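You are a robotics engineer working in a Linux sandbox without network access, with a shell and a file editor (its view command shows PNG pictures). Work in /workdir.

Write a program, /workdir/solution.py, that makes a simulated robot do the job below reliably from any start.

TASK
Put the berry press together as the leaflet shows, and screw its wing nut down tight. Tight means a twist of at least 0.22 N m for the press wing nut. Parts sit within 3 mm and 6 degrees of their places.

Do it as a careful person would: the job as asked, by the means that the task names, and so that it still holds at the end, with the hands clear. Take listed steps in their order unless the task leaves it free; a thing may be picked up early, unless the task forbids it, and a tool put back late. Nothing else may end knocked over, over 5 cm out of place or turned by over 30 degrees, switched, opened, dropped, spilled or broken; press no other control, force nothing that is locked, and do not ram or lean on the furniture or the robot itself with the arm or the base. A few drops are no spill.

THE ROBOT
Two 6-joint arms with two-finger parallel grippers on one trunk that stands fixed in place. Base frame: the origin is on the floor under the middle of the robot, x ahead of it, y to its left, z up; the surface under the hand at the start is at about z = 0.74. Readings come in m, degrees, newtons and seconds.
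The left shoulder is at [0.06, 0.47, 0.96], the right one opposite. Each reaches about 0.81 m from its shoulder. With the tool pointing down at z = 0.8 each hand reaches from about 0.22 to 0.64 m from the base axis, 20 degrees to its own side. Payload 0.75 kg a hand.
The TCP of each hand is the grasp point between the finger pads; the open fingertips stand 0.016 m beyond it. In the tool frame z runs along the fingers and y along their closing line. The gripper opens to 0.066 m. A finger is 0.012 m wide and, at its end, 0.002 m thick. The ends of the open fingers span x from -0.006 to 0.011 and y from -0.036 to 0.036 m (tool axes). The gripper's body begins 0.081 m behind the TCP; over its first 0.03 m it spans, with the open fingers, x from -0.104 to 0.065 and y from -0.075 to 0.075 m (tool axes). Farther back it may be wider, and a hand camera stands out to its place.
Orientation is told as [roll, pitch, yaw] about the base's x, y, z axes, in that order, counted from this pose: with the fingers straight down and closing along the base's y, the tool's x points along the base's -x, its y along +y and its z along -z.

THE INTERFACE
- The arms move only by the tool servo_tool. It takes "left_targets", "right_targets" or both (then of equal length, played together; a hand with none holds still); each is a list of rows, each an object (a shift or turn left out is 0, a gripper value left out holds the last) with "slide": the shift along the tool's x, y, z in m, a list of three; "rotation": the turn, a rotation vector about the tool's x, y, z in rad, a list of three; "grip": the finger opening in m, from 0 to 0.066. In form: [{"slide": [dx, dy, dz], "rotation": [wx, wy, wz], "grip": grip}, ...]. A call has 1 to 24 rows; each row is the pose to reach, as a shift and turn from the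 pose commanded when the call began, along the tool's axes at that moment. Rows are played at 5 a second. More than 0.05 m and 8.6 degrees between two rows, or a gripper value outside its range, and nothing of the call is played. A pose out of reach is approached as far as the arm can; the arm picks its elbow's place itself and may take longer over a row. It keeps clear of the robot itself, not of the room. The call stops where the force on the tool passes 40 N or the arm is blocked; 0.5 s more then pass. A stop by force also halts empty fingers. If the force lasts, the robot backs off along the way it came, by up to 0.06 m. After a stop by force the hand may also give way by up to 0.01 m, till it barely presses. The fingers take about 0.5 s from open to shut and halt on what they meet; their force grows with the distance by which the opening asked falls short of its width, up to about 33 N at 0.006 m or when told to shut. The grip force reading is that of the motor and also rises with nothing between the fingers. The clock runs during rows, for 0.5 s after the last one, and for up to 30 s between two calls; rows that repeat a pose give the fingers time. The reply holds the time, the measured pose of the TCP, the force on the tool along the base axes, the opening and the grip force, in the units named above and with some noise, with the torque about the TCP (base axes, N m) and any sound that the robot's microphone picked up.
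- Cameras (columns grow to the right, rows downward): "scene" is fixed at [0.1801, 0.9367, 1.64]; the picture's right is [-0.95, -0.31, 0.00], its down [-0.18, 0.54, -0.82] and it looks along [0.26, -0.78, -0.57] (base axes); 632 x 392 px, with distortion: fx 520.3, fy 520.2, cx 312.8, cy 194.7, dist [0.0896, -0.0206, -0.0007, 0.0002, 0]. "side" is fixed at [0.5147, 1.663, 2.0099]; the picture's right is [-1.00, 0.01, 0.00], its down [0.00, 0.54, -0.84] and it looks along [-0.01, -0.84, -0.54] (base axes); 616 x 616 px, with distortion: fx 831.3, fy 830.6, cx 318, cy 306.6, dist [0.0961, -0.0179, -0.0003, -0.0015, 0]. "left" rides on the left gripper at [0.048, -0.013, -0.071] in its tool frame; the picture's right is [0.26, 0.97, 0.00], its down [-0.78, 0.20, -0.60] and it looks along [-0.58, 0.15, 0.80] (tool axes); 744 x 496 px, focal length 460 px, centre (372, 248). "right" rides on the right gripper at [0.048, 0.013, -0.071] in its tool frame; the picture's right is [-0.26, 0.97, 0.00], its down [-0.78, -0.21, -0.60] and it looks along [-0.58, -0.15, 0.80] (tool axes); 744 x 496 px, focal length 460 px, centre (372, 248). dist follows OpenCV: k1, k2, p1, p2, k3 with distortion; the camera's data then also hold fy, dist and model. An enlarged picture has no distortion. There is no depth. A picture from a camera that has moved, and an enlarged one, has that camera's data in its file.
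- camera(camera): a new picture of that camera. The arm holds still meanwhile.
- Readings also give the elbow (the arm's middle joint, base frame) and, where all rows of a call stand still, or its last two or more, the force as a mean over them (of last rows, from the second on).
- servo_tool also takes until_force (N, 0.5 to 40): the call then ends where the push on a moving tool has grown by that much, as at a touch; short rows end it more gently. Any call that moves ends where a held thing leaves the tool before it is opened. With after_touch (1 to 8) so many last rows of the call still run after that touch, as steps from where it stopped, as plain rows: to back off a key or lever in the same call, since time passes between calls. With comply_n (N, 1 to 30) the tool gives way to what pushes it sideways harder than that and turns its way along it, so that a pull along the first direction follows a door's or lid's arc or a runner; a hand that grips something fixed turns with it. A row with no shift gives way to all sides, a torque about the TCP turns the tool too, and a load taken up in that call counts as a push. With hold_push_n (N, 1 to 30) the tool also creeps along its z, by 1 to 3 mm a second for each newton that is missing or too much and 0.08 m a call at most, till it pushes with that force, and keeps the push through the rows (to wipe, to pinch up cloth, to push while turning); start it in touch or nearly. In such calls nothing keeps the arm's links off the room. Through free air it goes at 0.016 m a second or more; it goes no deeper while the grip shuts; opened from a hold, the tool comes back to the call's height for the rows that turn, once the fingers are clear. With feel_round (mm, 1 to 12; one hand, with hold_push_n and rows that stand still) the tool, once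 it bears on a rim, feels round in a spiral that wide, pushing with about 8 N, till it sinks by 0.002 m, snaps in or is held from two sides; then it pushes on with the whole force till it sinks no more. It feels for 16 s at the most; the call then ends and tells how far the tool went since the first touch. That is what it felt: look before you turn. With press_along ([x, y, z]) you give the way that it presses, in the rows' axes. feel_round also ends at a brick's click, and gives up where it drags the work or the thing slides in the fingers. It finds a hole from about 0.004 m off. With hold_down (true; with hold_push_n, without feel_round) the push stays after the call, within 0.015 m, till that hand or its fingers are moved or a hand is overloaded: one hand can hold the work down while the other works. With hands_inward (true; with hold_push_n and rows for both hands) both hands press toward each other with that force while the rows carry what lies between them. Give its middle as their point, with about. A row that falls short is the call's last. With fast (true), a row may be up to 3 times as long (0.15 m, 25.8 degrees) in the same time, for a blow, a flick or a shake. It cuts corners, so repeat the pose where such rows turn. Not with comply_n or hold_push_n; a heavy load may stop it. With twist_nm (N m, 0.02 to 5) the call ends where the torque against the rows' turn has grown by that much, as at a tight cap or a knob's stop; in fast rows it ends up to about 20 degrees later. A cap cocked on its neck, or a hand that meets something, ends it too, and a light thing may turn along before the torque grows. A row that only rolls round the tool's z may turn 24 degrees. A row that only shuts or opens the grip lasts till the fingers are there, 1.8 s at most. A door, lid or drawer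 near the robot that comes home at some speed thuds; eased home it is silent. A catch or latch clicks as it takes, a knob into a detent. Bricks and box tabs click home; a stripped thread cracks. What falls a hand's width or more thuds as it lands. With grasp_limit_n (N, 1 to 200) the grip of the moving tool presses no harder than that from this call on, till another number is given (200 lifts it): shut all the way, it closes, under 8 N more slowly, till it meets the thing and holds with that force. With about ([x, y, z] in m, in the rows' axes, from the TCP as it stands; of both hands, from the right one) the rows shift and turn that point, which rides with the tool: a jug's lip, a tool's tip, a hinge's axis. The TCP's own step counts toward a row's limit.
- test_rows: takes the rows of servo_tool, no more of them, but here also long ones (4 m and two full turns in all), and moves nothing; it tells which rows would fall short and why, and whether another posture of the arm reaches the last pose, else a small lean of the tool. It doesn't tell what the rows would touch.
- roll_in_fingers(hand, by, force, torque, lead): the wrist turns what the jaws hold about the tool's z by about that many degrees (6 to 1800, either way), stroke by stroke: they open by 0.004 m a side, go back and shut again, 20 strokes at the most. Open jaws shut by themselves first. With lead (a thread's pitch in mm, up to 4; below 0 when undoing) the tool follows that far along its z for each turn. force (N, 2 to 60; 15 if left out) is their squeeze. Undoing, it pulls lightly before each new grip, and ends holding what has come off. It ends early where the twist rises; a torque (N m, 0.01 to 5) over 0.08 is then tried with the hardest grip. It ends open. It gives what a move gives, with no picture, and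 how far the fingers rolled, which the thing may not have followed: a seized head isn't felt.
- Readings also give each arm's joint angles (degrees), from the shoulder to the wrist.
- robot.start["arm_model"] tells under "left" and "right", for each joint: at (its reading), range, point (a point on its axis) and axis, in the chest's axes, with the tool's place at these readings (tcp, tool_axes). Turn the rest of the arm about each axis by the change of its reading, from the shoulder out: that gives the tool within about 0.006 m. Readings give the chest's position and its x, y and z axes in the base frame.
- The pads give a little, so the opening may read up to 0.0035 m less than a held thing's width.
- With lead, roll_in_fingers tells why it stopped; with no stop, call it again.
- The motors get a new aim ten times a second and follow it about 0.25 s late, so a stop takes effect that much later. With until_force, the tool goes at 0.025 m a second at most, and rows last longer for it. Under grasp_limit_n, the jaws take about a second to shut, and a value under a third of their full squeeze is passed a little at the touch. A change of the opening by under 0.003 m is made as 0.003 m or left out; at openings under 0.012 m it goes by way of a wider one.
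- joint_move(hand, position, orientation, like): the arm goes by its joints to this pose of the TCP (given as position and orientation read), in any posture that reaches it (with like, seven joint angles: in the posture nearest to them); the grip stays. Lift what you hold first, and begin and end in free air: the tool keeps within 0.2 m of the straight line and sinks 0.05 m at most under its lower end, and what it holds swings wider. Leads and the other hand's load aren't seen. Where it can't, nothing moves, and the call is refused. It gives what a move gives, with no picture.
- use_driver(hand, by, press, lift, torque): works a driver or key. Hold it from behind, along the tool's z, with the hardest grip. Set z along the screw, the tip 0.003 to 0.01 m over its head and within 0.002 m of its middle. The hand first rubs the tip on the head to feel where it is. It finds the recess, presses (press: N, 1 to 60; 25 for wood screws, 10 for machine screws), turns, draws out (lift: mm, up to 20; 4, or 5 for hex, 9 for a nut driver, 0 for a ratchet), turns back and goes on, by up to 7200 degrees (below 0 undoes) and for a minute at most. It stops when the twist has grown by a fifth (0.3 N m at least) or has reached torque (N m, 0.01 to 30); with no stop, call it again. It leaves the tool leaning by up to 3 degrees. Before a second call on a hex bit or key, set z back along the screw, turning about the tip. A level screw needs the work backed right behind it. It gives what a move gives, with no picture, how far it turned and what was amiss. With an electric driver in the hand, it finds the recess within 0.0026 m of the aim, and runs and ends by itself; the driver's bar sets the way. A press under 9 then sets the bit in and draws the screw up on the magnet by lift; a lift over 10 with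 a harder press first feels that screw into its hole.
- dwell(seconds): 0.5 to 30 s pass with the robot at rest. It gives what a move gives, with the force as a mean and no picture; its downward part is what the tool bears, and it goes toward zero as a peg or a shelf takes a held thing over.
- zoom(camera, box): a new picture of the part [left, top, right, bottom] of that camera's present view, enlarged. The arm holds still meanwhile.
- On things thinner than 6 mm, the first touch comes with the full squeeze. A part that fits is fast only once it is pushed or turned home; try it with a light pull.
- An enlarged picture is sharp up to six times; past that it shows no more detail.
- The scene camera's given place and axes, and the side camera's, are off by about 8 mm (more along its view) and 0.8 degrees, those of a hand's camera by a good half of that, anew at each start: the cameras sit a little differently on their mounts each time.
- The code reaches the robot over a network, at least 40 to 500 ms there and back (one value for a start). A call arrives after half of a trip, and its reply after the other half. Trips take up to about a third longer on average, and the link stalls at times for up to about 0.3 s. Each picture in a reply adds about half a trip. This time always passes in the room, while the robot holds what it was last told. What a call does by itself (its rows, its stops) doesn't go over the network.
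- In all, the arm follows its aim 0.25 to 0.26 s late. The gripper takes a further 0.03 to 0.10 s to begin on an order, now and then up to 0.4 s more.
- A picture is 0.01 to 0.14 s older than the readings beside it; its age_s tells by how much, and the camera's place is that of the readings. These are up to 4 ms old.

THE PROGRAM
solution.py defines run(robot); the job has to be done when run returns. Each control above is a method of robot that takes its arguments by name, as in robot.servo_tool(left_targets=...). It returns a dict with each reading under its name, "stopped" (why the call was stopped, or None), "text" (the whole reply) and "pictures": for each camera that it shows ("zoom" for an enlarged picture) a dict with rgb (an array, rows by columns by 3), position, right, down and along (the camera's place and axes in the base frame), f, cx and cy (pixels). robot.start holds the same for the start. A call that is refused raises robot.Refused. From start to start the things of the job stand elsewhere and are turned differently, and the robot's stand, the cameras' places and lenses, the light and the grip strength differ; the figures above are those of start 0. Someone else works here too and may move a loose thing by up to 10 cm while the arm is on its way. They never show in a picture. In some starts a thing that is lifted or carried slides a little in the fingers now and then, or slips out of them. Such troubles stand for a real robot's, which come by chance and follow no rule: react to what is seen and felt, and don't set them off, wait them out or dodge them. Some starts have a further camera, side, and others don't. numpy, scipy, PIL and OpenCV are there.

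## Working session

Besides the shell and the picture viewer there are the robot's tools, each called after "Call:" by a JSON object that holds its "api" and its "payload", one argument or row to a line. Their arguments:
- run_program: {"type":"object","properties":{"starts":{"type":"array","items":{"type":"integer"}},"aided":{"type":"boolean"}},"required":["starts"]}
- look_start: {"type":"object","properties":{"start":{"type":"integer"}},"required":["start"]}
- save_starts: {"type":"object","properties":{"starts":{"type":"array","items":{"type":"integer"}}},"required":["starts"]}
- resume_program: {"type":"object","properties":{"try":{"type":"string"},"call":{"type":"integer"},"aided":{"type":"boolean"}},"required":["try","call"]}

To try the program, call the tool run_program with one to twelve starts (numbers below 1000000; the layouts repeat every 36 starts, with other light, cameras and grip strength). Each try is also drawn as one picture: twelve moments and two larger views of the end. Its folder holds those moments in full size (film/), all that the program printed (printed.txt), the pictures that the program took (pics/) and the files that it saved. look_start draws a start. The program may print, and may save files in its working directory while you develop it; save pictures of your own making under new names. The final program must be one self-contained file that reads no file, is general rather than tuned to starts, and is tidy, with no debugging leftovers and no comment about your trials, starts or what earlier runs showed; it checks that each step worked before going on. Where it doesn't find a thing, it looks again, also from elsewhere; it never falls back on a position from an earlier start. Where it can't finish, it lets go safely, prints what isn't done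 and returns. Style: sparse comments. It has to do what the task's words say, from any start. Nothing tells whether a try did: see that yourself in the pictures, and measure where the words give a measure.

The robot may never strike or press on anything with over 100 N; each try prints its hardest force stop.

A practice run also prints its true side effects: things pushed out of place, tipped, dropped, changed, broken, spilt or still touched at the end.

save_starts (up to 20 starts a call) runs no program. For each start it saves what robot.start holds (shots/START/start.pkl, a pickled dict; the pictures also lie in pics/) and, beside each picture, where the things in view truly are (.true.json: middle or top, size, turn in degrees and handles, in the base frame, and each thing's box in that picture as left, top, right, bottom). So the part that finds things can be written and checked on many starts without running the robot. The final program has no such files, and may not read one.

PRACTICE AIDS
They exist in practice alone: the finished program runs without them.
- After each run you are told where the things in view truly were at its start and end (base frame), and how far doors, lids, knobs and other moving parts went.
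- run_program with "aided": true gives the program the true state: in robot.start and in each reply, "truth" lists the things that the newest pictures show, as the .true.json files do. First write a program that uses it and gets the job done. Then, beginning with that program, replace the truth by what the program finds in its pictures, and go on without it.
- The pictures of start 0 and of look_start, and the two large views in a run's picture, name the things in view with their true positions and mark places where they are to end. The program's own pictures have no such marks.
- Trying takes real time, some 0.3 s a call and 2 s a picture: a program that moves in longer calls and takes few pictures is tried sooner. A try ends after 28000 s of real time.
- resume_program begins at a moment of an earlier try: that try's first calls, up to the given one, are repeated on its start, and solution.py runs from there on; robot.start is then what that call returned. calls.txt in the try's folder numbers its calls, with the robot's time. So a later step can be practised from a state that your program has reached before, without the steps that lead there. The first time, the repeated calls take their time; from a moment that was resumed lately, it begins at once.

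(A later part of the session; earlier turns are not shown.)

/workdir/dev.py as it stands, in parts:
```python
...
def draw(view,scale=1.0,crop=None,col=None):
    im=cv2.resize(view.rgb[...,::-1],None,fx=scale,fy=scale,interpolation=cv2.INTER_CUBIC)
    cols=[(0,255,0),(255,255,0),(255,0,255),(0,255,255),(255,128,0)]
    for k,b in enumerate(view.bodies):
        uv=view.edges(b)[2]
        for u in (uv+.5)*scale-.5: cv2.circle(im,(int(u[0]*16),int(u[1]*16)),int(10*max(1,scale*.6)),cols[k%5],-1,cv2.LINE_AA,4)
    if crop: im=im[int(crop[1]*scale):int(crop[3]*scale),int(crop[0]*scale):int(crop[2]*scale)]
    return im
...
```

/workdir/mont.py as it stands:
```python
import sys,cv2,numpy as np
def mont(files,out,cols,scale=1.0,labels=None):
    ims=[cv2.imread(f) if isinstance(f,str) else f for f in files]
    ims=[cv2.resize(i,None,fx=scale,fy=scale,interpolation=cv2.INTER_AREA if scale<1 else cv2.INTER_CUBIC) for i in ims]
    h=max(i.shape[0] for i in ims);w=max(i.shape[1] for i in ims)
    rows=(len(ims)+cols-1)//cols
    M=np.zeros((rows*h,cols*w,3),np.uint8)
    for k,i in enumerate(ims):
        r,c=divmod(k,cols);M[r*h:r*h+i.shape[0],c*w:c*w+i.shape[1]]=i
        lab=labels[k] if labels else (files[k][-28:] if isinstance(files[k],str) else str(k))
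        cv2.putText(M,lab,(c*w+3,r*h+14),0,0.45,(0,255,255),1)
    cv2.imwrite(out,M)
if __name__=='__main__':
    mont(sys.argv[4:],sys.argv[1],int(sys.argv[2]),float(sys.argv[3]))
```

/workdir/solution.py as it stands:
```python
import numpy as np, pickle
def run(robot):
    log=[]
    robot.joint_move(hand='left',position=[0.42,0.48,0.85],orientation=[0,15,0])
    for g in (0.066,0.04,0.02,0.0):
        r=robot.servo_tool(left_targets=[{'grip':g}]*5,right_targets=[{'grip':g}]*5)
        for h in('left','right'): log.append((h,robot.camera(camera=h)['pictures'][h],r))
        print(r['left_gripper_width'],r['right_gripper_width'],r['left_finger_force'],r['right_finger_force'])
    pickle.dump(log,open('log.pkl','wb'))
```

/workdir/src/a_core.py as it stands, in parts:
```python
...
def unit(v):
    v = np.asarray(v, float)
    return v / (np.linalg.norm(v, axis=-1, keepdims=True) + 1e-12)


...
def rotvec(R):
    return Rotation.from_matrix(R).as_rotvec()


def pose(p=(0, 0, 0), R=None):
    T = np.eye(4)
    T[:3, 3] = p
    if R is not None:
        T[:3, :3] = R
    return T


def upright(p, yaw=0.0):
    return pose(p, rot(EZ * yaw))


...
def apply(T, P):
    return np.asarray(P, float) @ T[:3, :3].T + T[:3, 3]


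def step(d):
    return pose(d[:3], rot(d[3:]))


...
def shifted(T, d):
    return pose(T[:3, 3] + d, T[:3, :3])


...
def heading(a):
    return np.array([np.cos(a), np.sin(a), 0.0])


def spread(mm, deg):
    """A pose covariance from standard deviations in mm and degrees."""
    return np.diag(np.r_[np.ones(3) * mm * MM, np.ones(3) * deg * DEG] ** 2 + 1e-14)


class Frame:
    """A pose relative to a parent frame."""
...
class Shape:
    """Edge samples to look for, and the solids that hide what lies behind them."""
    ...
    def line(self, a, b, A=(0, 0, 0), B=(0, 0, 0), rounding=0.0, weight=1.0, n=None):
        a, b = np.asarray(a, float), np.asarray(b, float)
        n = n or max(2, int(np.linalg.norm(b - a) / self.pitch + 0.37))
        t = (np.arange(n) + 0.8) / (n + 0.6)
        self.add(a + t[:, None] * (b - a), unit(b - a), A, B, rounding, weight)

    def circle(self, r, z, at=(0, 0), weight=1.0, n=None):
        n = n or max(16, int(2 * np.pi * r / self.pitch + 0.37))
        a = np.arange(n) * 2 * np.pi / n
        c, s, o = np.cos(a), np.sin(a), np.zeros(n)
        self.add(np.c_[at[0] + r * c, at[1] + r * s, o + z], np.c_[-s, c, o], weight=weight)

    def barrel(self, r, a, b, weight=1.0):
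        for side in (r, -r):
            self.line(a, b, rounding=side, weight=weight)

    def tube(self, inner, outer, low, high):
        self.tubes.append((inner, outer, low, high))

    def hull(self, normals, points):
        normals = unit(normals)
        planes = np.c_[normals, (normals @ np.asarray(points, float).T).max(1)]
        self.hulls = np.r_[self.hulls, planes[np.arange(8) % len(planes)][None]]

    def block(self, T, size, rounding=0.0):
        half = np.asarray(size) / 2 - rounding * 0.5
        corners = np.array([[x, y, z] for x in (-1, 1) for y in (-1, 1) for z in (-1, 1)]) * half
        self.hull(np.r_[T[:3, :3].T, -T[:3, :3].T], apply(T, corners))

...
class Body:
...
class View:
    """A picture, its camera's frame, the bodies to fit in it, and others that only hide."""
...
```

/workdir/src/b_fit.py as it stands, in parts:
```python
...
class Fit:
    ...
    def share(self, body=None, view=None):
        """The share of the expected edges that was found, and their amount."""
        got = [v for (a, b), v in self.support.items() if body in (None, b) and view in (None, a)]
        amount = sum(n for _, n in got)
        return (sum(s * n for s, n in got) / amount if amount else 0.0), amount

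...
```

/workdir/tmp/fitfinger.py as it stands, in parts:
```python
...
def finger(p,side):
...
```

View /workdir/tmp/m1.png

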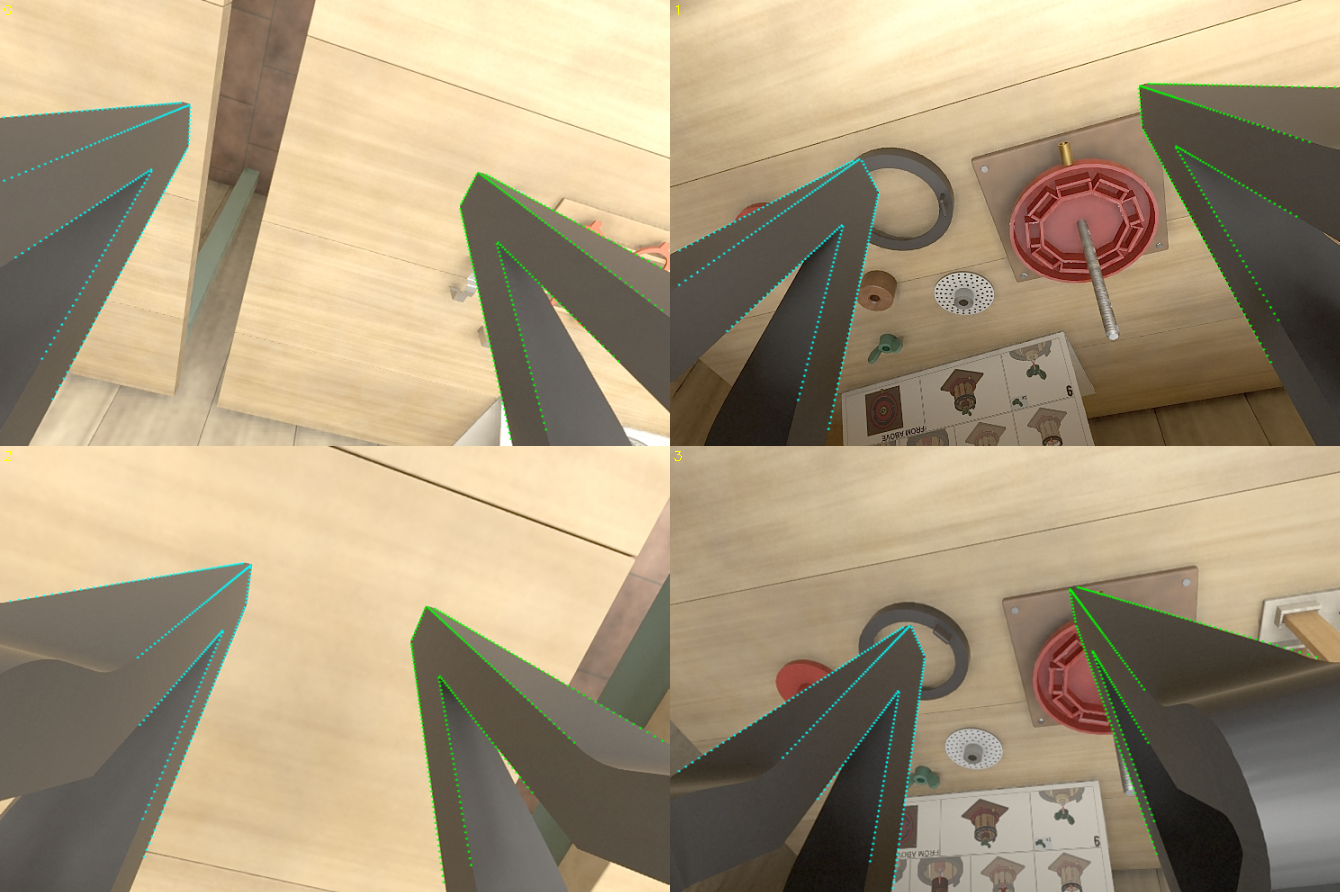

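```bash
cd /workdir
cat > src/c_shapes.py <<'E'


# ---------------------------------------------------------------- the things (sizes in mm)

SOCKET_RADIUS, FLOOR, SOCKET_TOP, ROD_TOP = 56 * MM, 40 * MM, 54.2 * MM, 205 * MM
STAVE = np.array([30, 10, 110]) * MM
RACK_FLOOR, RACK_TOP = 8 * MM, 20 * MM
RACK_SLOTS = [(i * 48 * MM, j * 64 * MM) for j in (1, 0, -1) for i in (-1, 0, 1)]
LUG_RADIUS, LUG_TOP, HOOP_LEDGE = 59.8 * MM, 36.5 * MM, 15.8 * MM
FINGERTIP = np.array([3.3, 0, 18]) * MM


def mm(*values):
    return np.array(values, float) * MM


def base_shape():
    s = Shape(2.5 * MM)
    s.box(pose(mm(0, 0, 5.4)), mm(199.8, 210.1, 10.8), 1.5 * MM, bottom=0.3)
    for x in (-87.1, 87.1):
        for y in (-92, 92):
            s.circle(4 * MM, 13.6 * MM, mm(x, y))
    for r, z, w in ((84.7, 53.1, 1), (80.7, 53.1, 1), (84.7, 41.2, 1), (80.7, 40, 0.3), (3.9, 205, 1)):
        s.circle(r * MM, z * MM, weight=w)
    s.tube(*mm(80.7, 84.7, 41.2, 53.1))
    s.tube(*mm(0, 82.7, 37, 40))
    s.tube(*mm(0, 5.85, 40, 203))
    s.barrel(5.85 * MM, mm(0, 0, 40), mm(0, 0, 203))
    s.hull(np.r_[np.eye(3), -np.eye(3)], [mm(-108, -4.5, 39), mm(-84, 4.5, 48)])
    for k in range(9):
        T = upright((0, 0, 0), np.pi + k * 40 * DEG)
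        for r, half, z, w in ((45.9, 16.7, 54.2, 1), (66.1, 18.3, 54.2, 1), (45.9, 16.7, 40, 0.4),
                              (50.5, 15.5, 52.6, 0.7), (61.4, 15.5, 52.6, 0.7)):
            s.line(apply(T, mm(r, -half, z)), apply(T, mm(r, half, z)), weight=w)
        for y in (-1, 1):
            s.line(apply(T, mm(50.5, y * 15.5, 52.6)), apply(T, mm(61.4, y * 15.5, 52.6)), weight=0.7)
            s.line(apply(T, mm(52.5, y * 18.3, 54.2)), apply(T, mm(66.1, y * 18.3, 54.2)), weight=0.7)
            s.block(T @ pose(mm(56, y * 16.9, 46.3)), mm(11, 2.8, 12.6))
        s.block(T @ pose(mm(48.2, 0, 46.3)), mm(4.6, 33.4, 12.6))
        s.block(T @ pose(mm(63.7, 0, 46.3)), mm(4.7, 36.6, 12.6))
    return s


def rack_shape():
    s = Shape(2.5 * MM)
    s.box(pose(mm(0, 0, 3.9)), mm(132.1, 190.3, 7.7), 1.5 * MM, bottom=0.4)
    for x, y in RACK_SLOTS:
        s.box(pose([x, y, 14 * MM]), mm(21.8, 36.7, 12), bottom=0.3, weight=0.7)
    return s


def stave_shape():
    s = Shape(1.5 * MM)
    s.box(pose([0, 0, STAVE[2] / 2]), mm(30.1, 9.9, 110), 0.8 * MM)
    return s


def turned_shape(steps, bore, mouth=None):
    s, low = Shape(1.5 * MM), 0.0
    for r, z in np.array(steps) * MM:
        s.circle(r, z)
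        s.circle(r, low, weight=0.6)
        s.barrel(r, [0, 0, low], [0, 0, z])
        s.tube((mouth or bore) * MM, r, low, z)
        low = z
    s.circle(bore * MM, low - ((mouth or bore) - bore) * MM)
    if mouth:
        s.circle(mouth * MM, low, weight=0.5)
    return s


def hoop_shape():
    s = Shape(2 * MM)
    for r, z, w in ((68.3, 0, 1), (68.3, 18.8, 1), (51.8, 18.8, 1), (51.8, 15.8, 0.6), (65.2, 0, 0.4)):
        s.circle(r * MM, z * MM, weight=w)
    s.barrel(68.3 * MM, mm(0, 0, 0), mm(0, 0, 18.8))
    s.tube(*mm(65.2, 68.3, 0, 18.8))
    s.tube(*mm(51.8, 68.3, 15.8, 18.8))
    for x in (-LUG_RADIUS, LUG_RADIUS):
        s.box(pose([x, 0, 27.6 * MM]), mm(5.9, 23.9, 17.6), 1.5 * MM, bottom=0, weight=1.5)
    return s


def wedge(shape, corners):
    """A convex solid with two four-cornered ends: corners 0-3 and 4-7, in zigzag order."""
    q = np.array(corners)
    faces = ((0, 1, 2), (4, 5, 6), (0, 2, 6), (1, 3, 7), (0, 1, 4), (2, 3, 6))
    normals = [np.cross(q[j] - q[i], q[k] - q[i]) for i, j, k in faces]
    shape.hull([n * np.sign(n @ (q[f[0]] - q.mean(0))) for n, f in zip(normals, faces)], q)


def finger_shape(side):
    """One finger, in the tool's axes, with the jaws shut."""
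    def at(x, z, outer=0):
        f = (18.05 - z) / 53.05
        return mm(x, side * (0.37 + 4.36 * f + outer * (1.6 + 18 * f)), z)

    s = Shape(1 * MM)
    s.line(at(8.41, 18.05), at(-1.72, 18.05))
    s.line(at(8.41, 18.05, 1), at(19.19, -35, 1))
    s.line(at(-1.72, 18.05), at(-19.12, -35))
    for a, b in (((8.41, 18.05), (19.19, -35)), ((2.41, -0.34), (9.66, -35)), ((2.41, -0.34), (-9.13, -35))):
        s.line(at(*a), at(*b), weight=0.5)
    wedge(s, [at(x, z, o) for o in (0, 1)
              for x, z in ((8.41, 18.05), (-1.72, 18.05), (19.8, -38), (-20.1, -38))])
    for (w0, z0), (w1, z1) in (((20.5, -37), (29.5, -45)), ((29.5, -45), (30.5, -58)), ((30, -58), (18, -80))):
        wedge(s, [mm(x, side * y, z) for y in (4.8, 28) for x, z in ((w0, z0), (-w0, z0), (w1, z1), (-w1, z1))])
    return s


def palm_shape():
    s = Shape()
    s.block(pose(mm(0, 0, -92)), mm(64, 152, 24))
    s.block(pose(mm(0, 0, -150)), mm(66, 66, 110))
    s.block(pose(mm(-75, 0, -118)), mm(80, 52, 64))
    return s
E
cat > src/d_arm.py <<'E'


# ---------------------------------------------------------------- arm geometry

DOWN = np.diag([-1.0, 1.0, -1.0])


def leaning(towards, tilt):
    """The tool's axes when it points down, leaning by tilt towards a compass angle."""
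    return rot(EZ * towards) @ rot(-EY * tilt) @ DOWN


class Chain:
    """The kinematics of one arm; joint vectors hold its six moving joints in radians."""

    def __init__(self, model, chest):
        use = [i for i, axis in enumerate(model['axis']) if np.any(axis)]
        self.use = use
        self.at = np.radians(model['at'])[use]
        self.limits = np.radians(model['range'])[use]
        self.points = np.array(model['point'])[use] + chest
        self.axes = unit(np.array(model['axis'])[use])
        self.tool = pose(model['tcp'] + chest, Rotation.from_matrix(np.array(model['tool_axes']).T).as_matrix())
        self.shoulder, elbow, wrist = self.points[[1, 2, 4]]
        self.upper, self.fore = np.linalg.norm(elbow - self.shoulder), np.linalg.norm(wrist - elbow)
        self.hand = np.linalg.norm(self.tool[:3, 3] - wrist)

    def forward(self, q):
        """The tool's pose, and the joints' points and axes."""
        turns = rot(self.axes * (q - self.at)[:, None])
        T, points, axes = np.eye(4), np.empty((6, 3)), np.empty((6, 3))
        for i, (R, p) in enumerate(zip(turns, self.points)):
            points[i], axes[i] = T[:3, :3] @ p + T[:3, 3], T[:3, :3] @ self.axes[i]
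            T = T @ pose(p - R @ p, R)
        return T @ self.tool, points, axes

    def jacobian(self, q):
        T, points, axes = self.forward(q)
        return T, np.r_[np.cross(axes, T[:3, 3] - points).T, axes.T]

    def stretch(self, T):
        """How far the wrist is from the shoulder, as a share of the arm's length."""
        wrist = T[:3, 3] - self.hand * T[:3, 2]
        return np.linalg.norm(wrist - self.shoulder) / (self.upper + self.fore)

    def inverse(self, T, q, steps=30):
        """The joints near q that put the tool at T, or None."""
        q = np.array(q, float)
        for _ in range(steps):
            now, J = self.jacobian(q)
            e = np.r_[T[:3, 3] - now[:3, 3], 0.2 * rotvec(T[:3, :3] @ now[:3, :3].T)]
            if e @ e < 1e-11:
                return q
            J[3:] *= 0.2
            d = np.linalg.solve(J.T @ J + np.eye(6) * (1e-7 + 0.05 * e @ e), J.T @ e)
            q += d * min(1, 0.35 / np.abs(d).max())
        return None


def read_pose(reply, hand):
    R = Rotation.from_euler('xyz', reply[hand + '_orientation'], degrees=True).as_matrix()
    return pose(reply[hand + '_position'], R @ DOWN)


def told(T):
    angles = Rotation.from_matrix(T[:3, :3] @ DOWN).as_euler('xyz', degrees=True)
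    return dict(position=T[:3, 3].tolist(), orientation=angles.tolist())
E
cat > build.py <<'E'
import sys,glob
# python3 build.py [extra files...]  -> solution.py
parts=sorted(glob.glob('/workdir/src/[a-y]_*.py'))+(sys.argv[1:] or ['/workdir/src/z_run.py'])
open('/workdir/solution.py','w').write(''.join(open(p).read() for p in parts))
E
cat > tmp/exp1.py <<'E'

import pickle
def run(robot):
    log=[]; rng=np.random.default_rng(1)
    def snap(h,tag,cmd,r,pic=True):
        p=robot.camera(camera=h)['pictures'][h] if pic else None
        log.append((h,tag,cmd.copy(),{k:v for k,v in r.items() if k not in('pictures','text')},p))
    def servo(h,cmd,T,n=None):
        d=gap(cmd,T); n=n or int(max(np.linalg.norm(d[:3])/.03,np.linalg.norm(d[3:])/.12))+1
        rows=[dict(slide=(d[:3]*(i+1)/n).tolist(),rotation=(d[3:]*(i+1)/n).tolist()) for i in range(n)]
        return robot.servo_tool(**{h+'_targets':rows+rows[-1:]})
    B=np.array([.53,-.05,.79])
    for h,ang,home in(('right',42,[.3,-.3,1.05]),('left',-48,[.3,.3,1.05])):
        ch=Chain(robot.start['arm_model'][h],np.array(robot.start['chest position']))
        cmd=pose(home,leaning(ang*DEG,0)); r=robot.joint_move(hand=h,**told(cmd))
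        def lookpose(a,tilt,dist,roll=0):
            R=leaning(a*DEG,tilt*DEG)@rot(EZ*roll*DEG); ray=R@unit([-.5,0,.86]); cam=B-ray*dist
            return pose(cam-R@[.048,0,-.07],R)
        n=0
        while n<16:
            T=lookpose(ang+rng.uniform(-50,50),rng.uniform(-10,35),rng.uniform(.24,.36),rng.uniform(-30,30))
            if ch.stretch(T)>.975 or T[2,3]<(.9 if h=='left' else .86) or (np.hypot(*(T[:2,3]-B[:2]))<.13 and T[2,3]<.99): continue
            r=servo(h,cmd,T); cmd=T; snap(h,'big',cmd,r); n+=1
        T=lookpose(ang,22,.27); r=servo(h,cmd,T); cmd=T; snap(h,'start',cmd,r)
        for axis in (EZ,heading(ang*DEG),heading((ang+90)*DEG)):
            for k,d in enumerate([2]*6+[-2]*12+[2]*6):
                T=shifted(cmd,axis*d*MM); r=servo(h,cmd,T); cmd=T; snap(h,'small',cmd,r,k%2==1)
        T=pose(home,leaning(ang*DEG,0)); r=servo(h,cmd,T); cmd=T
    pickle.dump((log,{k:v for k,v in robot.start.items()}),open('log.pkl','wb'))
E
python3 build.py tmp/exp1.py
```

```text
(no output)
```

Call:
{"api": "run_program", "payload": {
  "starts": [5,17]
}}

```text
start 5: the program ran to its end; ended at 240 s after 288 calls; force stops 0; side effects: none; picture: runs/008_start5/film.png
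truly, at the start (base frame, m): press stave middle [0.502, 0.284, 0.803], turned -90.0 degrees; press stave middle [0.502, 0.22, 0.803], turned -90.0 degrees; press stave middle [0.502, 0.156, 0.803], turned -90.0 degrees; press stave middle [0.55, 0.284, 0.803], turned -90.0 degrees; press stave middle [0.55, 0.22, 0.803], turned -90.0 degrees; press stave middle [0.55, 0.156, 0.803], turned -90.0 degrees; press stave middle [0.598, 0.284, 0.803], turned -90.0 degrees; press stave middle [0.598, 0.22, 0.803], turned -90.0 degrees; press stave middle [0.598, 0.156, 0.803], turned -90.0 degrees; drain grid middle [0.636, -0.236, 0.75], turned -111.0 degrees; basket hoop middle [0.458, -0.258, 0.758], turned -99.0 degrees; pressing plate middle [0.46, -0.43, 0.783], turned -79.0 degrees; pressing block middle [0.581, -0.345, 0.756], turned -97.0 degrees; thrust collar middle [0.669, -0.478, 0.745], turned -71.0 degrees; press wing nut middle [0.7, -0.388, 0.758], turned -75.0 degrees
truly, at the end (base frame, m): press stave middle [0.502, 0.284, 0.803], turned -90.0 degrees; press stave middle [0.502, 0.22, 0.803], turned -90.0 degrees; press stave middle [0.502, 0.156, 0.803], turned -90.0 degrees; press stave middle [0.55, 0.284, 0.803], turned -90.0 degrees; press stave middle [0.55, 0.22, 0.803], turned -90.0 degrees; press stave middle [0.55, 0.156, 0.803], turned -90.0 degrees; press stave middle [0.598, 0.284, 0.803], turned -90.0 degrees; press stave middle [0.598, 0.22, 0.803], turned -90.0 degrees; press stave middle [0.598, 0.156, 0.803], turned -90.0 degrees; drain grid middle [0.636, -0.236, 0.75], turned -111.0 degrees; basket hoop middle [0.458, -0.258, 0.758], turned -99.0 degrees; pressing plate middle [0.46, -0.43, 0.783], turned -79.0 degrees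; pressing block middle [0.581, -0.345, 0.756], turned -97.0 degrees; thrust collar middle [0.669, -0.478, 0.745], turned -71.0 degrees; press wing nut middle [0.7, -0.388, 0.758], turned -75.0 degrees

start 17: the program ran to its end; ended at 223 s after 288 calls; force stops 0; side effects: none; picture: runs/008_start17/film.png
truly, at the start (base frame, m): press stave middle [0.502, 0.284, 0.803], turned -90.0 degrees; press stave middle [0.502, 0.22, 0.803], turned -90.0 degrees; press stave middle [0.502, 0.156, 0.803], turned -90.0 degrees; press stave middle [0.55, 0.284, 0.803], turned -90.0 degrees; press stave middle [0.55, 0.22, 0.803], turned -90.0 degrees; press stave middle [0.55, 0.156, 0.803], turned -90.0 degrees; press stave middle [0.598, 0.284, 0.803], turned -90.0 degrees; press stave middle [0.598, 0.22, 0.803], turned -90.0 degrees; press stave middle [0.598, 0.156, 0.803], turned -90.0 degrees; drain grid middle [0.668, -0.253, 0.75], turned -87.0 degrees; basket hoop middle [0.483, -0.279, 0.758], turned -57.0 degrees; pressing plate middle [0.516, -0.444, 0.783], turned -101.0 degrees; pressing block middle [0.63, -0.366, 0.756], turned -89.0 degrees; thrust collar middle [0.64, -0.449, 0.745], turned -115.0 degrees; press wing nut middle [0.71, -0.35, 0.758], turned -91.0 degrees
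truly, at the end (base frame, m): press stave middle [0.502, 0.284, 0.803], turned -90.0 degrees; press stave middle [0.502, 0.22, 0.803], turned -90.0 degrees; press stave middle [0.502, 0.156, 0.803], turned -90.0 degrees; press stave middle [0.55, 0.284, 0.803], turned -90.0 degrees; press stave middle [0.55, 0.22, 0.803], turned -90.0 degrees; press stave middle [0.55, 0.156, 0.803], turned -90.0 degrees; press stave middle [0.598, 0.284, 0.803], turned -90.0 degrees; press stave middle [0.598, 0.22, 0.803], turned -90.0 degrees; press stave middle [0.598, 0.156, 0.803], turned -90.0 degrees; drain grid middle [0.668, -0.253, 0.75], turned -87.0 degrees; basket hoop middle [0.483, -0.279, 0.758], turned -57.0 degrees; pressing plate middle [0.516, -0.444, 0.783], turned -101.0 degrees; pressing block middle [0.63, -0.366, 0.756], turned -89.0 degrees; thrust collar middle [0.64, -0.449, 0.745], turned -115.0 degrees; press wing nut middle [0.71, -0.35, 0.758], turned -91.0 degrees
```

```bash
cd /workdir
cat > tmp/an1.py <<'E'
import sys; sys.path.insert(0,'/workdir')
from dev import *
FS={1:finger_shape(1),-1:finger_shape(-1)}; BS=base_shape()
out={}; ims=[]
for st in(5,17):
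    log,start=pickle.load(open(f'runs/008_start{st}/log.pkl','rb'))
    for h in('right','left'):
        ch=Chain(start['arm_model'][h],np.array(start['chest position']))
        tool=Frame(read_pose(start,h)); fing=[Body(FS[s],Frame(pose([0,s*.033,0]),tool)) for s in(1,-1)]
        v=View(start['pictures'][h],bodies=fing); mount=Frame(inv(tool.T)@v.given,tool); v.frame=mount
        f=Fit([v],{mount:spread([3,3,6],.35)}).run(80); print(st,h,f.share())
        B=Body(BS,Frame(pose([.53,-.05,.74]))); rows=[]; err=np.eye(4)
        for hh,tag,cmd,r,p in log:
            if hh!=h: continue
            Tr=read_pose(r,h); q=np.radians(r[h+'_joint angles'])[ch.use]; qr=ch.inverse(Tr,q); qc=ch.inverse(cmd,q); Tt=None; sh=0
            if p is not None:
                best=None
                for seed in range(3):
                    tool.T=Tr@err; v=View(p,mount,[B],fing)
                    f=Fit([v],{tool:spread(5,2.5) if tag!='small' else spread(2,.7)}).run(60 if tag!='small' else 14,seed); sh=f.share()[0]
                    if best is None or sh>best[0]: best=(sh,tool.T.copy(),np.sqrt(np.diag(f.cov)))
                    if sh>.65: break
                sh,Tt,sd=best; tool.T=Tt
                if sh>.6: err=inv(Tr)@Tt
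                if tag!='small':
                    g=gap(Tr,Tt)
                    if st==5: print(tag,round(sh,2),(g[:3]/MM).round(1),(g[3:]/DEG).round(2),'sd',(sd[:3]/MM).round(2),'q',(qr/DEG).round(0),'lag',((qr-qc)/DEG).round(2))
                    if len(rows) in(3,9): ims.append(draw(v))
            rows.append(dict(tag=tag,cmd=cmd,Tr=Tr,Tt=Tt,q=q,qr=qr,qc=qc,sh=sh,F=r[h+'_force'],Tq=r[h+'_ft_torque']))
        out[st,h]=(start['arm_model'][h],start['chest position'],rows)
pickle.dump(out,open('tmp/an1.pkl','wb')); mont(ims[::2],'tmp/m1.png',2,.8)
E
time python3 tmp/an1.py
```

```text
5 right (np.float64(0.9807046602059649), np.float64(326.9516103410685))
big 0.84 [-0.4  9.1 -4.2] [-1.18 -1.61  1.66] sd [0.12 0.22 0.2 ] q [ 46.  17. 112.  -5.  20.  34.] lag [-0.29  0.35  1.   -0.23  0.31 -0.03]
big 0.94 [-0.7  7.5 -3.5] [-0.98 -1.85  1.33] sd [0.3  0.29 0.28] q [47. 20. 79. -4. 75. 20.] lag [-0.44  0.55  0.81  0.14  0.2   0.38]
big 0.91 [-1.2  9.8 -4.3] [-1.16 -1.76  1.65] sd [0.14 0.26 0.23] q [ 51.  18. 103. -17.  39.  34.] lag [-0.53  1.32 -0.21  0.81  0.51 -1.18]
big 0.92 [-3.4  0.4 -1.2] [ 2.52 -0.32  1.19] sd [0.19 0.3  0.24] q [ 20.  36.  67.  22.  71. -87.] lag [ 0.17  0.4   1.34 -0.39 -0.31  0.28]
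big 0.79 [ 0.1 11.6 -6.3] [-1.85 -0.92  1.78] sd [0.19 0.33 0.28] q [ 61.  16. 110. -42.  41.  59.] lag [-0.27  0.27  1.23  0.   -0.52 -0.25]
big 0.91 [-2.3  6.6 -4. ] [-0.24 -2.02  1.5 ] sd [0.2  0.28 0.25] q [ 40.  10. 110.   9.  39.   5.] lag [ 0.36  1.52  0.92 -0.54  0.07  0.68]
big 0.94 [ 0.4  8.2 -4. ] [-1.42 -1.55  1.4 ] sd [0.2  0.23 0.22] q [ 53.  27.  75. -12.  72.  34.] lag [-0.27  0.39  1.18  0.16 -0.01 -0.18]
big 0.87 [-3.5  1.8 -2.8] [ 2.12 -1.29  1.42] sd [0.19 0.42 0.27] q [ 27.  13. 109.  22.  37. -58.] lag [ 0.19  1.45 -0.16 -0.36  0.29  0.63]
big 0.92 [-4.1  3.8 -2.6] [ 1.2  -1.9   1.35] sd [0.23 0.29 0.26] q [ 32.  24.  79.   9.  69. -32.] lag [-0.29  0.36  1.4  -0.08 -0.36 -0.22]
big 0.89 [ 6.9  7.7 -6.2] [-2.08  0.5   1.64] sd [0.23 0.41 0.32] q [ 66.  25.  87. -27.  58.  88.] lag [-0.17  0.4   1.18  0.11 -0.21 -0.33]
big 0.88 [-2.  10.  -5.1] [-1.18 -1.74  1.69] sd [0.14 0.26 0.23] q [ 53.  22.  98. -25.  45.  33.] lag [ 0.31  1.55  0.26 -0.26  0.12  0.58]
big 0.86 [-1.4 -0.  -2.2] [ 2.45 -0.69  1.21] sd [0.25 0.5  0.36] q [ 15.  18.  98.  31.  56. -79.] lag [ 0.06  0.38  1.09 -0.21  0.12  0.38]
big 0.86 [-1.5  0.5 -1.7] [ 2.46 -0.83  1.45] sd [0.11 0.29 0.21] q [ 23.  25. 100.  40.  40. -78.] lag [-0.17  0.32  0.13 -0.4   0.09  0.38]
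big 0.87 [-2.9  3.  -4. ] [ 0.94 -2.04  1.41] sd [0.24 0.36 0.3 ] q [ 33.   3. 122.  27.  31. -24.] lag [-0.23  1.42 -0.13  0.02  0.25 -0.11]
big 0.92 [-4.4  4.1 -1.4] [ 1.52 -1.85  1.28] sd [0.29 0.27 0.26] q [ 34.  39.  44.   1.  98. -41.] lag [-0.27  0.62  0.86  0.12  0.08  0.38]
big 0.88 [-3.3  6.  -2.3] [ 0.18 -2.14  1.26] sd [0.26 0.27 0.24] q [41. 28. 66. -1. 84. -8.] lag [-0.21  1.71  0.45  0.04 -0.13 -0.38]
start 0.93 [-3.6  6.4 -3.9] [ 0.12 -2.18  1.53] sd [0.14 0.24 0.22] q [ 41.  19. 100.   0.  42.  -1.] lag [-0.34  1.63  0.04  0.31  0.34 -0.56]
5 left (np.float64(0.9435378100925331), np.float64(328.83919434222264))
big 0.89 [-1.5 -2.9 -3.3] [ 0.45 -1.25 -1.92] sd [0.31 0.33 0.31] q [51. 34. 56. -3. 84. 11.] lag [-0.2   0.77  0.72  0.13  0.43 -0.44]
big 0.84 [-2.3 -1.7 -3.4] [-0.34 -1.38 -2.17] sd [0.23 0.37 0.29] q [ 39.  23.  88.  16.  52. -19.] lag [ 0.07  2.02 -0.01 -0.48  0.29  0.61]
big 0.91 [-2.3 -2.6 -3. ] [-0.1  -1.35 -2.01] sd [0.27 0.32 0.27] q [ 44.  38.  51.   3.  84. -14.] lag [-0.17  0.61  0.95  0.17 -0.05 -0.24]
big 0.83 [-1.  -4.2 -4.3] [ 0.68 -0.96 -2.2 ] sd [0.21 0.34 0.29] q [ 56.  19.  98. -12.  39.  32.] lag [-0.11  1.73  0.07  0.34  0.32 -0.61]
big 0.86 [ 0.4 -3.9 -4.7] [ 1.13 -0.32 -2.08] sd [0.25 0.38 0.32] q [ 69.  36.  65. -24.  72.  58.] lag [-0.    0.38  1.35  0.19 -0.35 -0.18]
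big 0.79 [-1.4 -4.1 -4.2] [ 0.73 -1.06 -2.19] sd [0.19 0.34 0.3 ] q [ 56.  18. 105. -18.  31.  31.] lag [ 0.28  1.61  0.3  -0.81  0.09  1.16]
big 0.82 [-2.9 -2.1 -3.3] [-0.37 -1.4  -2.23] sd [0.16 0.31 0.22] q [ 45.  27.  87.   1.  42. -19.] lag [ 0.2   0.21  1.45 -0.1  -0.41  0.29]
big 0.75 [-1.2  0.2 -1.6] [-1.45 -1.04 -2.1 ] sd [0.2  0.49 0.37] q [ 28.  24.  97.  38.  44. -66.] lag [ 0.14  1.57  0.37 -0.44 -0.29  0.28]
big 0.89 [-0.1 -4.  -4. ] [ 0.93 -0.65 -2.02] sd [0.28 0.34 0.31] q [ 62.  33.  64. -13.  74.  43.] lag [-0.05  0.23  1.51  0.34 -0.5  -0.41]
big 0.92 [-1.7 -3.  -3.1] [ 0.24 -1.32 -1.88] sd [0.3  0.34 0.29] q [49. 38. 49. -1. 87.  1.] lag [ 0.15  0.25  1.54 -0.11 -0.47  0.42]
big 0.89 [ 1.9 -3.8 -4.4] [ 1.15 -0.03 -2.1 ] sd [0.21 0.35 0.29] q [ 66.  41.  57. -19.  71.  71.] lag [-0.14  0.59  0.83  0.26  0.32 -0.27]
big 0.83 [-2.2 -2.4 -3.7] [ 0.13 -1.34 -2.17] sd [0.18 0.38 0.25] q [49. 23. 91. -3. 43.  0.] lag [ 0.22  1.75  0.07 -0.18  0.35  0.62]
big 0.87 [-2.4 -2.  -2.7] [-0.73 -1.39 -2.14] sd [0.17 0.26 0.22] q [ 37.  36.  69.  18.  62. -31.] lag [-0.04  0.36  1.18 -0.23 -0.08  0.31]
big 0.76 [-2.2 -0.5 -3.5] [-1.13 -1.21 -2.26] sd [0.24 0.51 0.41] q [ 37.  12. 111.  18.  28. -47.] lag [-0.28  1.57  0.01 -0.46  0.41  0.34]
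big 0.85 [ 1.8 -4.5 -4.3] [ 1.13  0.02 -2.23] sd [0.28 0.46 0.38] q [ 67.  23.  87. -21.  50.  75.] lag [-0.11  0.4   1.1   0.22  0.03 -0.57]
big 0.92 [ 1.8 -3.7 -4.4] [ 1.07 -0.   -2.1 ] sd [0.22 0.32 0.29] q [ 63.  40.  55. -13.  72.  69.] lag [0.16 0.55 0.93 0.03 0.08 0.31]
start 0.89 [-2.3 -3.1 -3.7] [ 0.1  -1.36 -2.11] sd [0.13 0.27 0.22] q [48. 32. 79. -0. 49.  0.] lag [ 0.24  2.05  0.16 -0.11  0.19  0.58]
17 right (np.float64(0.950280914496152), np.float64(331.07757672340085))
17 left (np.float64(0.937668413439458), np.float64(321.04821707567976))
real	0m23.951s
user	0m46.178s
sys	0m1.103s
```

View /workdir/tmp/m1.png

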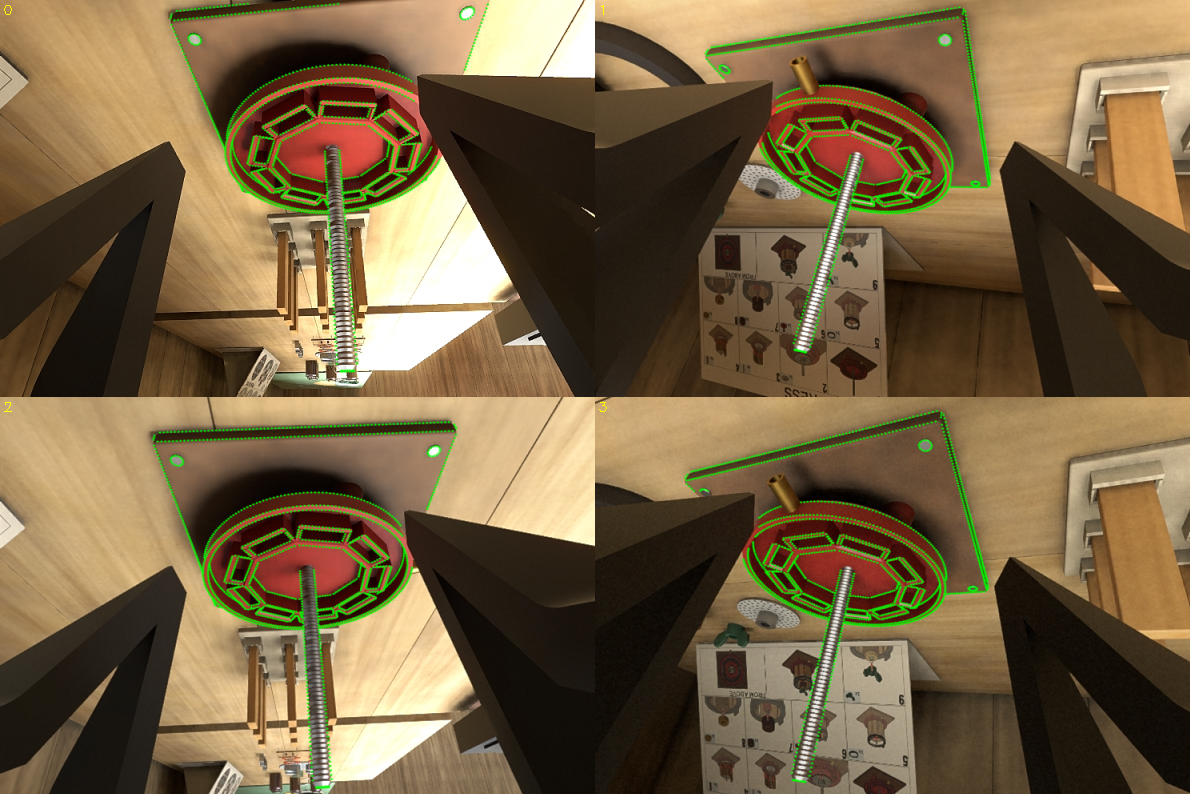

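```bash
cd /workdir; cat > tmp/an2.py <<'E'
import sys; sys.path.insert(0,'/workdir')
from dev import *
from scipy.optimize import least_squares
out=pickle.load(open('tmp/an1.pkl','rb'))
for (st,h),(model,chest,rows) in out.items():
    ch=Chain(model,np.array(chest)); R=[r for r in rows if r['Tt'] is not None and r['sh']>.6]
    print(st,h,len(R),'fk vs read',np.abs([gap(ch.forward(r['q'])[0],r['Tr']) for r in R]).max(0)/np.r_[[MM]*3,[DEG]*3])
    def grav(q):
        T,p,a=ch.forward(q); tcp=T[:3,3]
        ms=[(1.0,(p[1]+p[2])/2,1),(1.0,(p[2]+p[4])/2,2),(.4,p[4],3),(.8,p[4]+.45*(tcp-p[4]),5)]
        return np.array([sum(m*np.cross(c-p[j],-9.81*EZ)@a[j] for m,c,k in ms if k>=j) for j in range(6)])
    for r in R: r['g']=grav(r['qr']); r['f']=r['qc']-r['qr']
    for mode in('off','off+tool','+grav','+back'):
        def res(x):
            o=[]
            for r in R:
                q=r['qr']+x[:6]*DEG
                if mode in('+grav','+back'): q=q+x[12:18]*DEG*r['g']
                if mode=='+back': q=q+x[18:24]*r['f']
                T=ch.forward(q)[0]
                if mode!='off': T=T@step(x[6:12]*np.r_[[MM]*3,[DEG]*3])
                o.append(gap(T,r['Tt'])/np.r_[[MM]*3,[DEG*.25]*3]*(1 if r['tag']!='small' else .5))
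            return np.r_[np.ravel(o),x*.05]
        s=least_squares(res,np.zeros(24)); e=s.fun[:-24].reshape(-1,6)
        print('  ',mode,'big',e[:17].std(0).round(2),'small',(2*e[17:]).std(0).round(2),[list(map(float,s.x[i:i+6].round(2))) for i in(0,6,12,18)][:('off','off+tool','+grav','+back').index(mode)+1] if mode in('off','+back') else '')
model,chest,rows=out[5,'right']; S=[r for r in rows if r['tag']!='big']
for r in S[:50:1]: print(((r['cmd'][:3,3]-S[0]['cmd'][:3,3])/MM).round(1),((r['Tr'][:3,3]-S[0]['Tr'][:3,3])/MM).round(1),((r['qr']-r['qc'])/DEG).round(2),r['F'])
E
python3 tmp/an2.py
```

```text
5 right 53 fk vs read [0.7635 0.6343 0.6573 0.1044 0.1493 0.118 ]
   off big [1.4  0.96 0.84 0.99 1.01 0.8 ] small [0.15 0.14 0.15 0.13 0.13 0.11] [[0.76, -1.03, 1.19, -0.1, -2.38, 2.23]]
   off+tool big [0.6  0.89 0.93 0.36 0.3  0.53] small [0.15 0.13 0.14 0.14 0.14 0.11] 
   +grav big [0.5  0.77 0.6  0.42 0.34 0.22] small [0.15 0.13 0.14 0.14 0.13 0.11] 
   +back big [0.49 0.76 0.59 0.43 0.33 0.21] small [0.15 0.16 0.15 0.13 0.13 0.12] [[0.42, -1.29, 0.08, 0.35, -2.21, 0.82], [1.7, 2.41, -0.43, 0.41, 0.01, 0.82], [0.0, 0.05, 0.14, 1.09, 0.25, 0.03], [-0.03, -0.01, 0.0, 0.09, -0.04, 0.01]]
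5 left 53 fk vs read [0.8221 0.9614 0.733  0.1016 0.095  0.1374]
   off big [0.41 0.51 0.38 0.5  0.78 0.28] small [0.1  0.14 0.09 0.15 0.11 0.1 ] [[0.27, -0.82, 0.88, 0.12, -1.39, 2.31]]
   off+tool big [0.35 0.39 0.51 0.26 0.3  0.21] small [0.1  0.14 0.09 0.16 0.11 0.09] 
   +grav big [0.31 0.38 0.5  0.25 0.3  0.2 ] small [0.1  0.14 0.09 0.16 0.11 0.09] 
   +back big [0.31 0.38 0.51 0.24 0.29 0.19] small [0.11 0.13 0.1  0.15 0.11 0.1 ] [[0.15, -0.87, 0.68, 0.4, -1.32, 1.03], [0.72, -0.43, -0.61, -0.29, -0.03, -1.02], [-0.0, 0.02, -0.01, 0.24, -0.02, 0.04], [0.01, -0.01, -0.02, 0.05, -0.03, 0.05]]
17 right 53 fk vs read [0.8576 0.6989 0.7336 0.1157 0.1584 0.1268]
   off big [1.67 0.88 0.68 0.51 0.53 0.92] small [0.16 0.12 0.12 0.15 0.13 0.09] [[-0.28, 1.02, -1.79, -0.96, 2.95, -1.71]]
   off+tool big [0.67 0.76 1.02 0.39 0.32 0.41] small [0.15 0.11 0.11 0.16 0.13 0.09] 
   +grav big [0.48 0.6  0.66 0.52 0.46 0.27] small [0.11 0.11 0.13 0.16 0.14 0.09] 
   +back big [0.41 0.54 0.63 0.48 0.46 0.21] small [0.15 0.15 0.17 0.12 0.16 0.1 ] [[-0.2, 1.12, 0.17, -0.73, 2.59, -0.9], [-2.1, -1.49, -0.86, 0.36, 0.07, -0.89], [-0.0, -0.02, -0.3, -0.73, 0.3, -0.07], [0.06, 0.03, 0.09, 0.18, 0.39, 0.07]]
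17 left 53 fk vs read [0.5735 0.6313 0.7092 0.0939 0.067  0.1182]
   off big [0.78 0.46 0.64 0.55 0.51 0.59] small [0.11 0.13 0.1  0.14 0.13 0.13] [[0.4, 0.6, -0.91, -1.68, 1.17, -0.49]]
   off+tool big [0.38 0.32 0.49 0.15 0.26 0.15] small [0.11 0.13 0.1  0.14 0.13 0.13] 
   +grav big [0.29 0.29 0.48 0.16 0.29 0.17] small [0.11 0.13 0.1  0.14 0.13 0.13] 
   +back big [0.26 0.28 0.48 0.16 0.29 0.16] small [0.14 0.13 0.15 0.14 0.12 0.13] [[0.3, 0.82, -0.4, -1.26, 0.9, -0.4], [-0.87, 0.01, -1.88, -0.45, -0.04, 0.39], [0.0, -0.01, -0.07, -0.41, 0.15, 0.15], [0.01, 0.02, 0.03, 0.0, 0.02, 0.06]]
[0. 0. 0.] [0. 0. 0.] [-0.34  1.63  0.04  0.31  0.34 -0.56] [9.6, 6.9, -1.6]
[0. 0. 2.] [-0.2 -0.4  0.3] [-0.27  1.7   0.3  -0.03  0.01 -0.24] [7.3, 4.6, -2.8]
[0. 0. 4.] [-0.9 -0.7  1.5] [-0.24  1.68  0.47 -0.05 -0.05 -0.19] [5.2, 2.5, -3.7]
[0. 0. 6.] [-1.3 -1.5  3.2] [-0.3   1.56  0.72  0.04 -0.18 -0.41] [5.0, 2.8, -4.4]
[0. 0. 8.] [-2.3 -2.   4.1] [-0.31  1.59  0.83  0.18 -0.02 -0.52] [2.0, 0.2, -4.6]
[ 0.  0. 10.] [-3.1 -2.3  5.5] [-0.26  1.59  0.91  0.16  0.1  -0.46] [0.8, -0.7, -5.8]
[ 0.  0. 12.] [-3.4 -2.9  6.6] [-0.3   1.55  1.17  0.17 -0.11 -0.51] [0.7, 0.0, -5.3]
[ 0.  0. 10.] [-3.2 -2.6  7.1] [-0.29  1.36  0.95  0.17  0.19 -0.49] [1.0, 0.1, -3.8]
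[0. 0. 8.] [-2.3 -1.5  7.8] [-0.21  1.24  0.63 -0.01  0.33 -0.29] [0.2, -0.9, -2.3]
[0. 0. 6.] [-1.2 -0.5  8.4] [-0.21  1.1   0.4  -0.01  0.3  -0.29] [1.2, -0.3, -0.4]
[0. 0. 4.] [-0.3  0.3  9.2] [-0.21  0.84  0.32  0.    0.13 -0.29] [4.0, 2.0, 0.5]
[0. 0. 2.] [0.2 0.8 9.4] [-0.2   0.69  0.14  0.    0.27 -0.29] [3.3, 2.0, 2.5]
[0. 0. 0.] [0.5 1.  8.9] [-0.21  0.5   0.21  0.01  0.1  -0.3 ] [2.4, 0.0, 2.1]
[ 0.  0. -2.] [0.7 1.3 8.7] [-0.2   0.36  0.06  0.01  0.28 -0.29] [2.1, 0.4, 3.6]
[ 0.  0. -4.] [0.7 1.6 7. ] [-0.17  0.37 -0.02 -0.01  0.35 -0.24] [1.5, 1.2, 3.8]
[ 0.  0. -6.] [0.5 1.6 4.3] [-0.15  0.41  0.07 -0.02  0.22 -0.22] [1.9, 0.1, 4.1]
[ 0.  0. -8.] [0.6 1.5 2.6] [-0.17  0.38  0.04 -0.01  0.27 -0.25] [2.8, 1.8, 4.0]
[  0.   0. -10.] [0.6 1.8 1. ] [-0.14  0.38 -0.04 -0.03  0.36 -0.2 ] [1.6, -0.4, 4.1]
[  0.   0. -12.] [ 0.7  2.  -1.5] [-0.13  0.46 -0.06 -0.03  0.3  -0.19] [2.6, 0.3, 4.8]
[  0.   0. -10.] [ 0.   1.3 -2.5] [-0.14  0.66  0.23 -0.03  0.01 -0.2 ] [0.2, -0.7, 1.4]
[ 0.  0. -8.] [-0.6  0.8 -2.8] [-0.13  0.86  0.33 -0.04  0.01 -0.19] [0.8, -0.6, 0.8]
[ 0.  0. -6.] [-1.7 -0.1 -3.3] [-0.12  0.98  0.62 -0.05 -0.09 -0.18] [0.2, -0.4, -2.4]
[ 0.  0. -4.] [-2.3 -0.5 -3.3] [-0.11  1.16  0.68 -0.06 -0.04 -0.15] [-0.9, -0.8, -2.7]
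[ 0.  0. -2.] [-3.  -1.1 -3.7] [-0.12  1.34  0.83 -0.   -0.08 -0.3 ] [-0.6, -0.8, -3.4]
[0. 0. 0.] [-3.8 -1.7 -3.7] [-0.11  1.52  0.88 -0.02  0.1  -0.28] [1.1, -0.6, -4.7]
[1.5 1.3 0. ] [-2.9 -0.6 -2.1] [-0.08  1.19  1.1  -0.03  0.01 -0.24] [-2.6, -2.2, -4.7]
[3.  2.7 0. ] [-0.9  1.   1. ] [-0.1   0.78  1.19 -0.01 -0.17 -0.28] [-4.3, -4.9, -2.2]
[4.5 4.  0. ] [1.3 2.9 4.4] [-0.11  0.49  0.98 -0.    0.03 -0.29] [-5.6, -7.3, -0.8]
[5.9 5.4 0. ] [2.7 4.1 4.9] [-0.11  0.37  1.08  0.   -0.05 -0.3 ] [-6.3, -7.7, -0.2]
[7.4 6.7 0. ] [4.  5.8 5. ] [-0.06  0.38  1.05 -0.02 -0.03 -0.23] [-8.8, -6.7, -1.0]
[8.9 8.  0. ] [5.3 7.  5. ] [-0.06  0.33  1.11 -0.03 -0.05 -0.23] [-8.3, -7.0, -0.5]
[7.4 6.7 0. ] [5.4 7.1 5.1] [-0.06  0.69  0.53 -0.03  0.18 -0.22] [0.7, 1.3, 0.5]
[5.9 5.4 0. ] [5.5 7.1 5.1] [-0.06  0.99  0.08 -0.02  0.22 -0.23] [5.9, 3.4, 1.1]
[4.5 4.  0. ] [3.9 5.4 1.9] [-0.09  1.35  0.13 -0.01  0.11 -0.26] [7.4, 6.3, -0.3]
[3.  2.7 0. ] [ 1.5  3.6 -0.7] [-0.05  1.6   0.22 -0.04  0.19 -0.21] [9.0, 6.9, -1.4]
[1.5 1.3 0. ] [0.5 2.7 0. ] [-0.05  1.65 -0.01 -0.04  0.36 -0.21] [8.3, 8.5, -1.5]
[0. 0. 0.] [-0.7  1.6  0.1] [-0.05  1.66 -0.01 -0.04  0.25 -0.21] [8.7, 8.5, -1.7]
[-1.5 -1.3  0. ] [-2.2  0.2 -0.2] [-0.06  1.73 -0.06 -0.04  0.34 -0.22] [8.6, 8.1, -0.9]
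[-3.  -2.7  0. ] [-3.9 -1.3  0. ] [-0.06  1.63  0.09 -0.04  0.18 -0.22] [9.2, 7.2, -1.4]
[-4.5 -4.   0. ] [-5.2 -2.5  0.2] [-0.06  1.65  0.02 -0.03  0.23 -0.22] [9.1, 6.9, -0.8]
[-5.9 -5.4  0. ] [-7.  -4.2  0.4] [-0.07  1.56  0.13 -0.03  0.21 -0.23] [9.2, 8.2, -1.2]
[-7.4 -6.7  0. ] [-8.5 -5.4 -0.3] [-0.05  1.65  0.16 -0.04  0.09 -0.21] [8.1, 7.9, -2.1]
[-8.9 -8.   0. ] [-9.9 -6.7 -0.5] [-0.06  1.68  0.16 -0.04  0.05 -0.22] [9.2, 6.7, -2.9]
[-7.4 -6.7  0. ] [-10.   -6.7  -0.4] [-0.05  1.33  0.68 -0.04 -0.11 -0.21] [1.9, 1.7, -2.5]
[-5.9 -5.4  0. ] [-9.9 -6.4  0.3] [-0.03  1.02  0.97 -0.05  0.01 -0.18] [-3.9, -4.1, -3.0]
[-4.5 -4.   0. ] [-8.4 -5.   2.5] [-0.02  0.65  1.15 -0.05 -0.21 -0.18] [-6.5, -5.1, -1.0]
[-3.  -2.7  0. ] [-7.  -3.9  4.8] [-0.04  0.32  1.22 -0.03 -0.13 -0.2 ] [-6.3, -7.1, -0.5]
[-1.5 -1.3  0. ] [-5.7 -2.7  5.1] [-0.04  0.25  1.25 -0.04 -0.1  -0.2 ] [-7.5, -6.5, -1.2]
[0. 0. 0.] [-4.2 -1.3  4.3] [-0.03  0.37  1.21 -0.04 -0.08 -0.19] [-7.9, -7.1, -0.2]
[-1.3  1.5  0. ] [-4.3 -1.4  4.4] [-0.31  0.38  1.15  0.12  0.07 -0.57] [-6.6, -6.8, -1.3]
```

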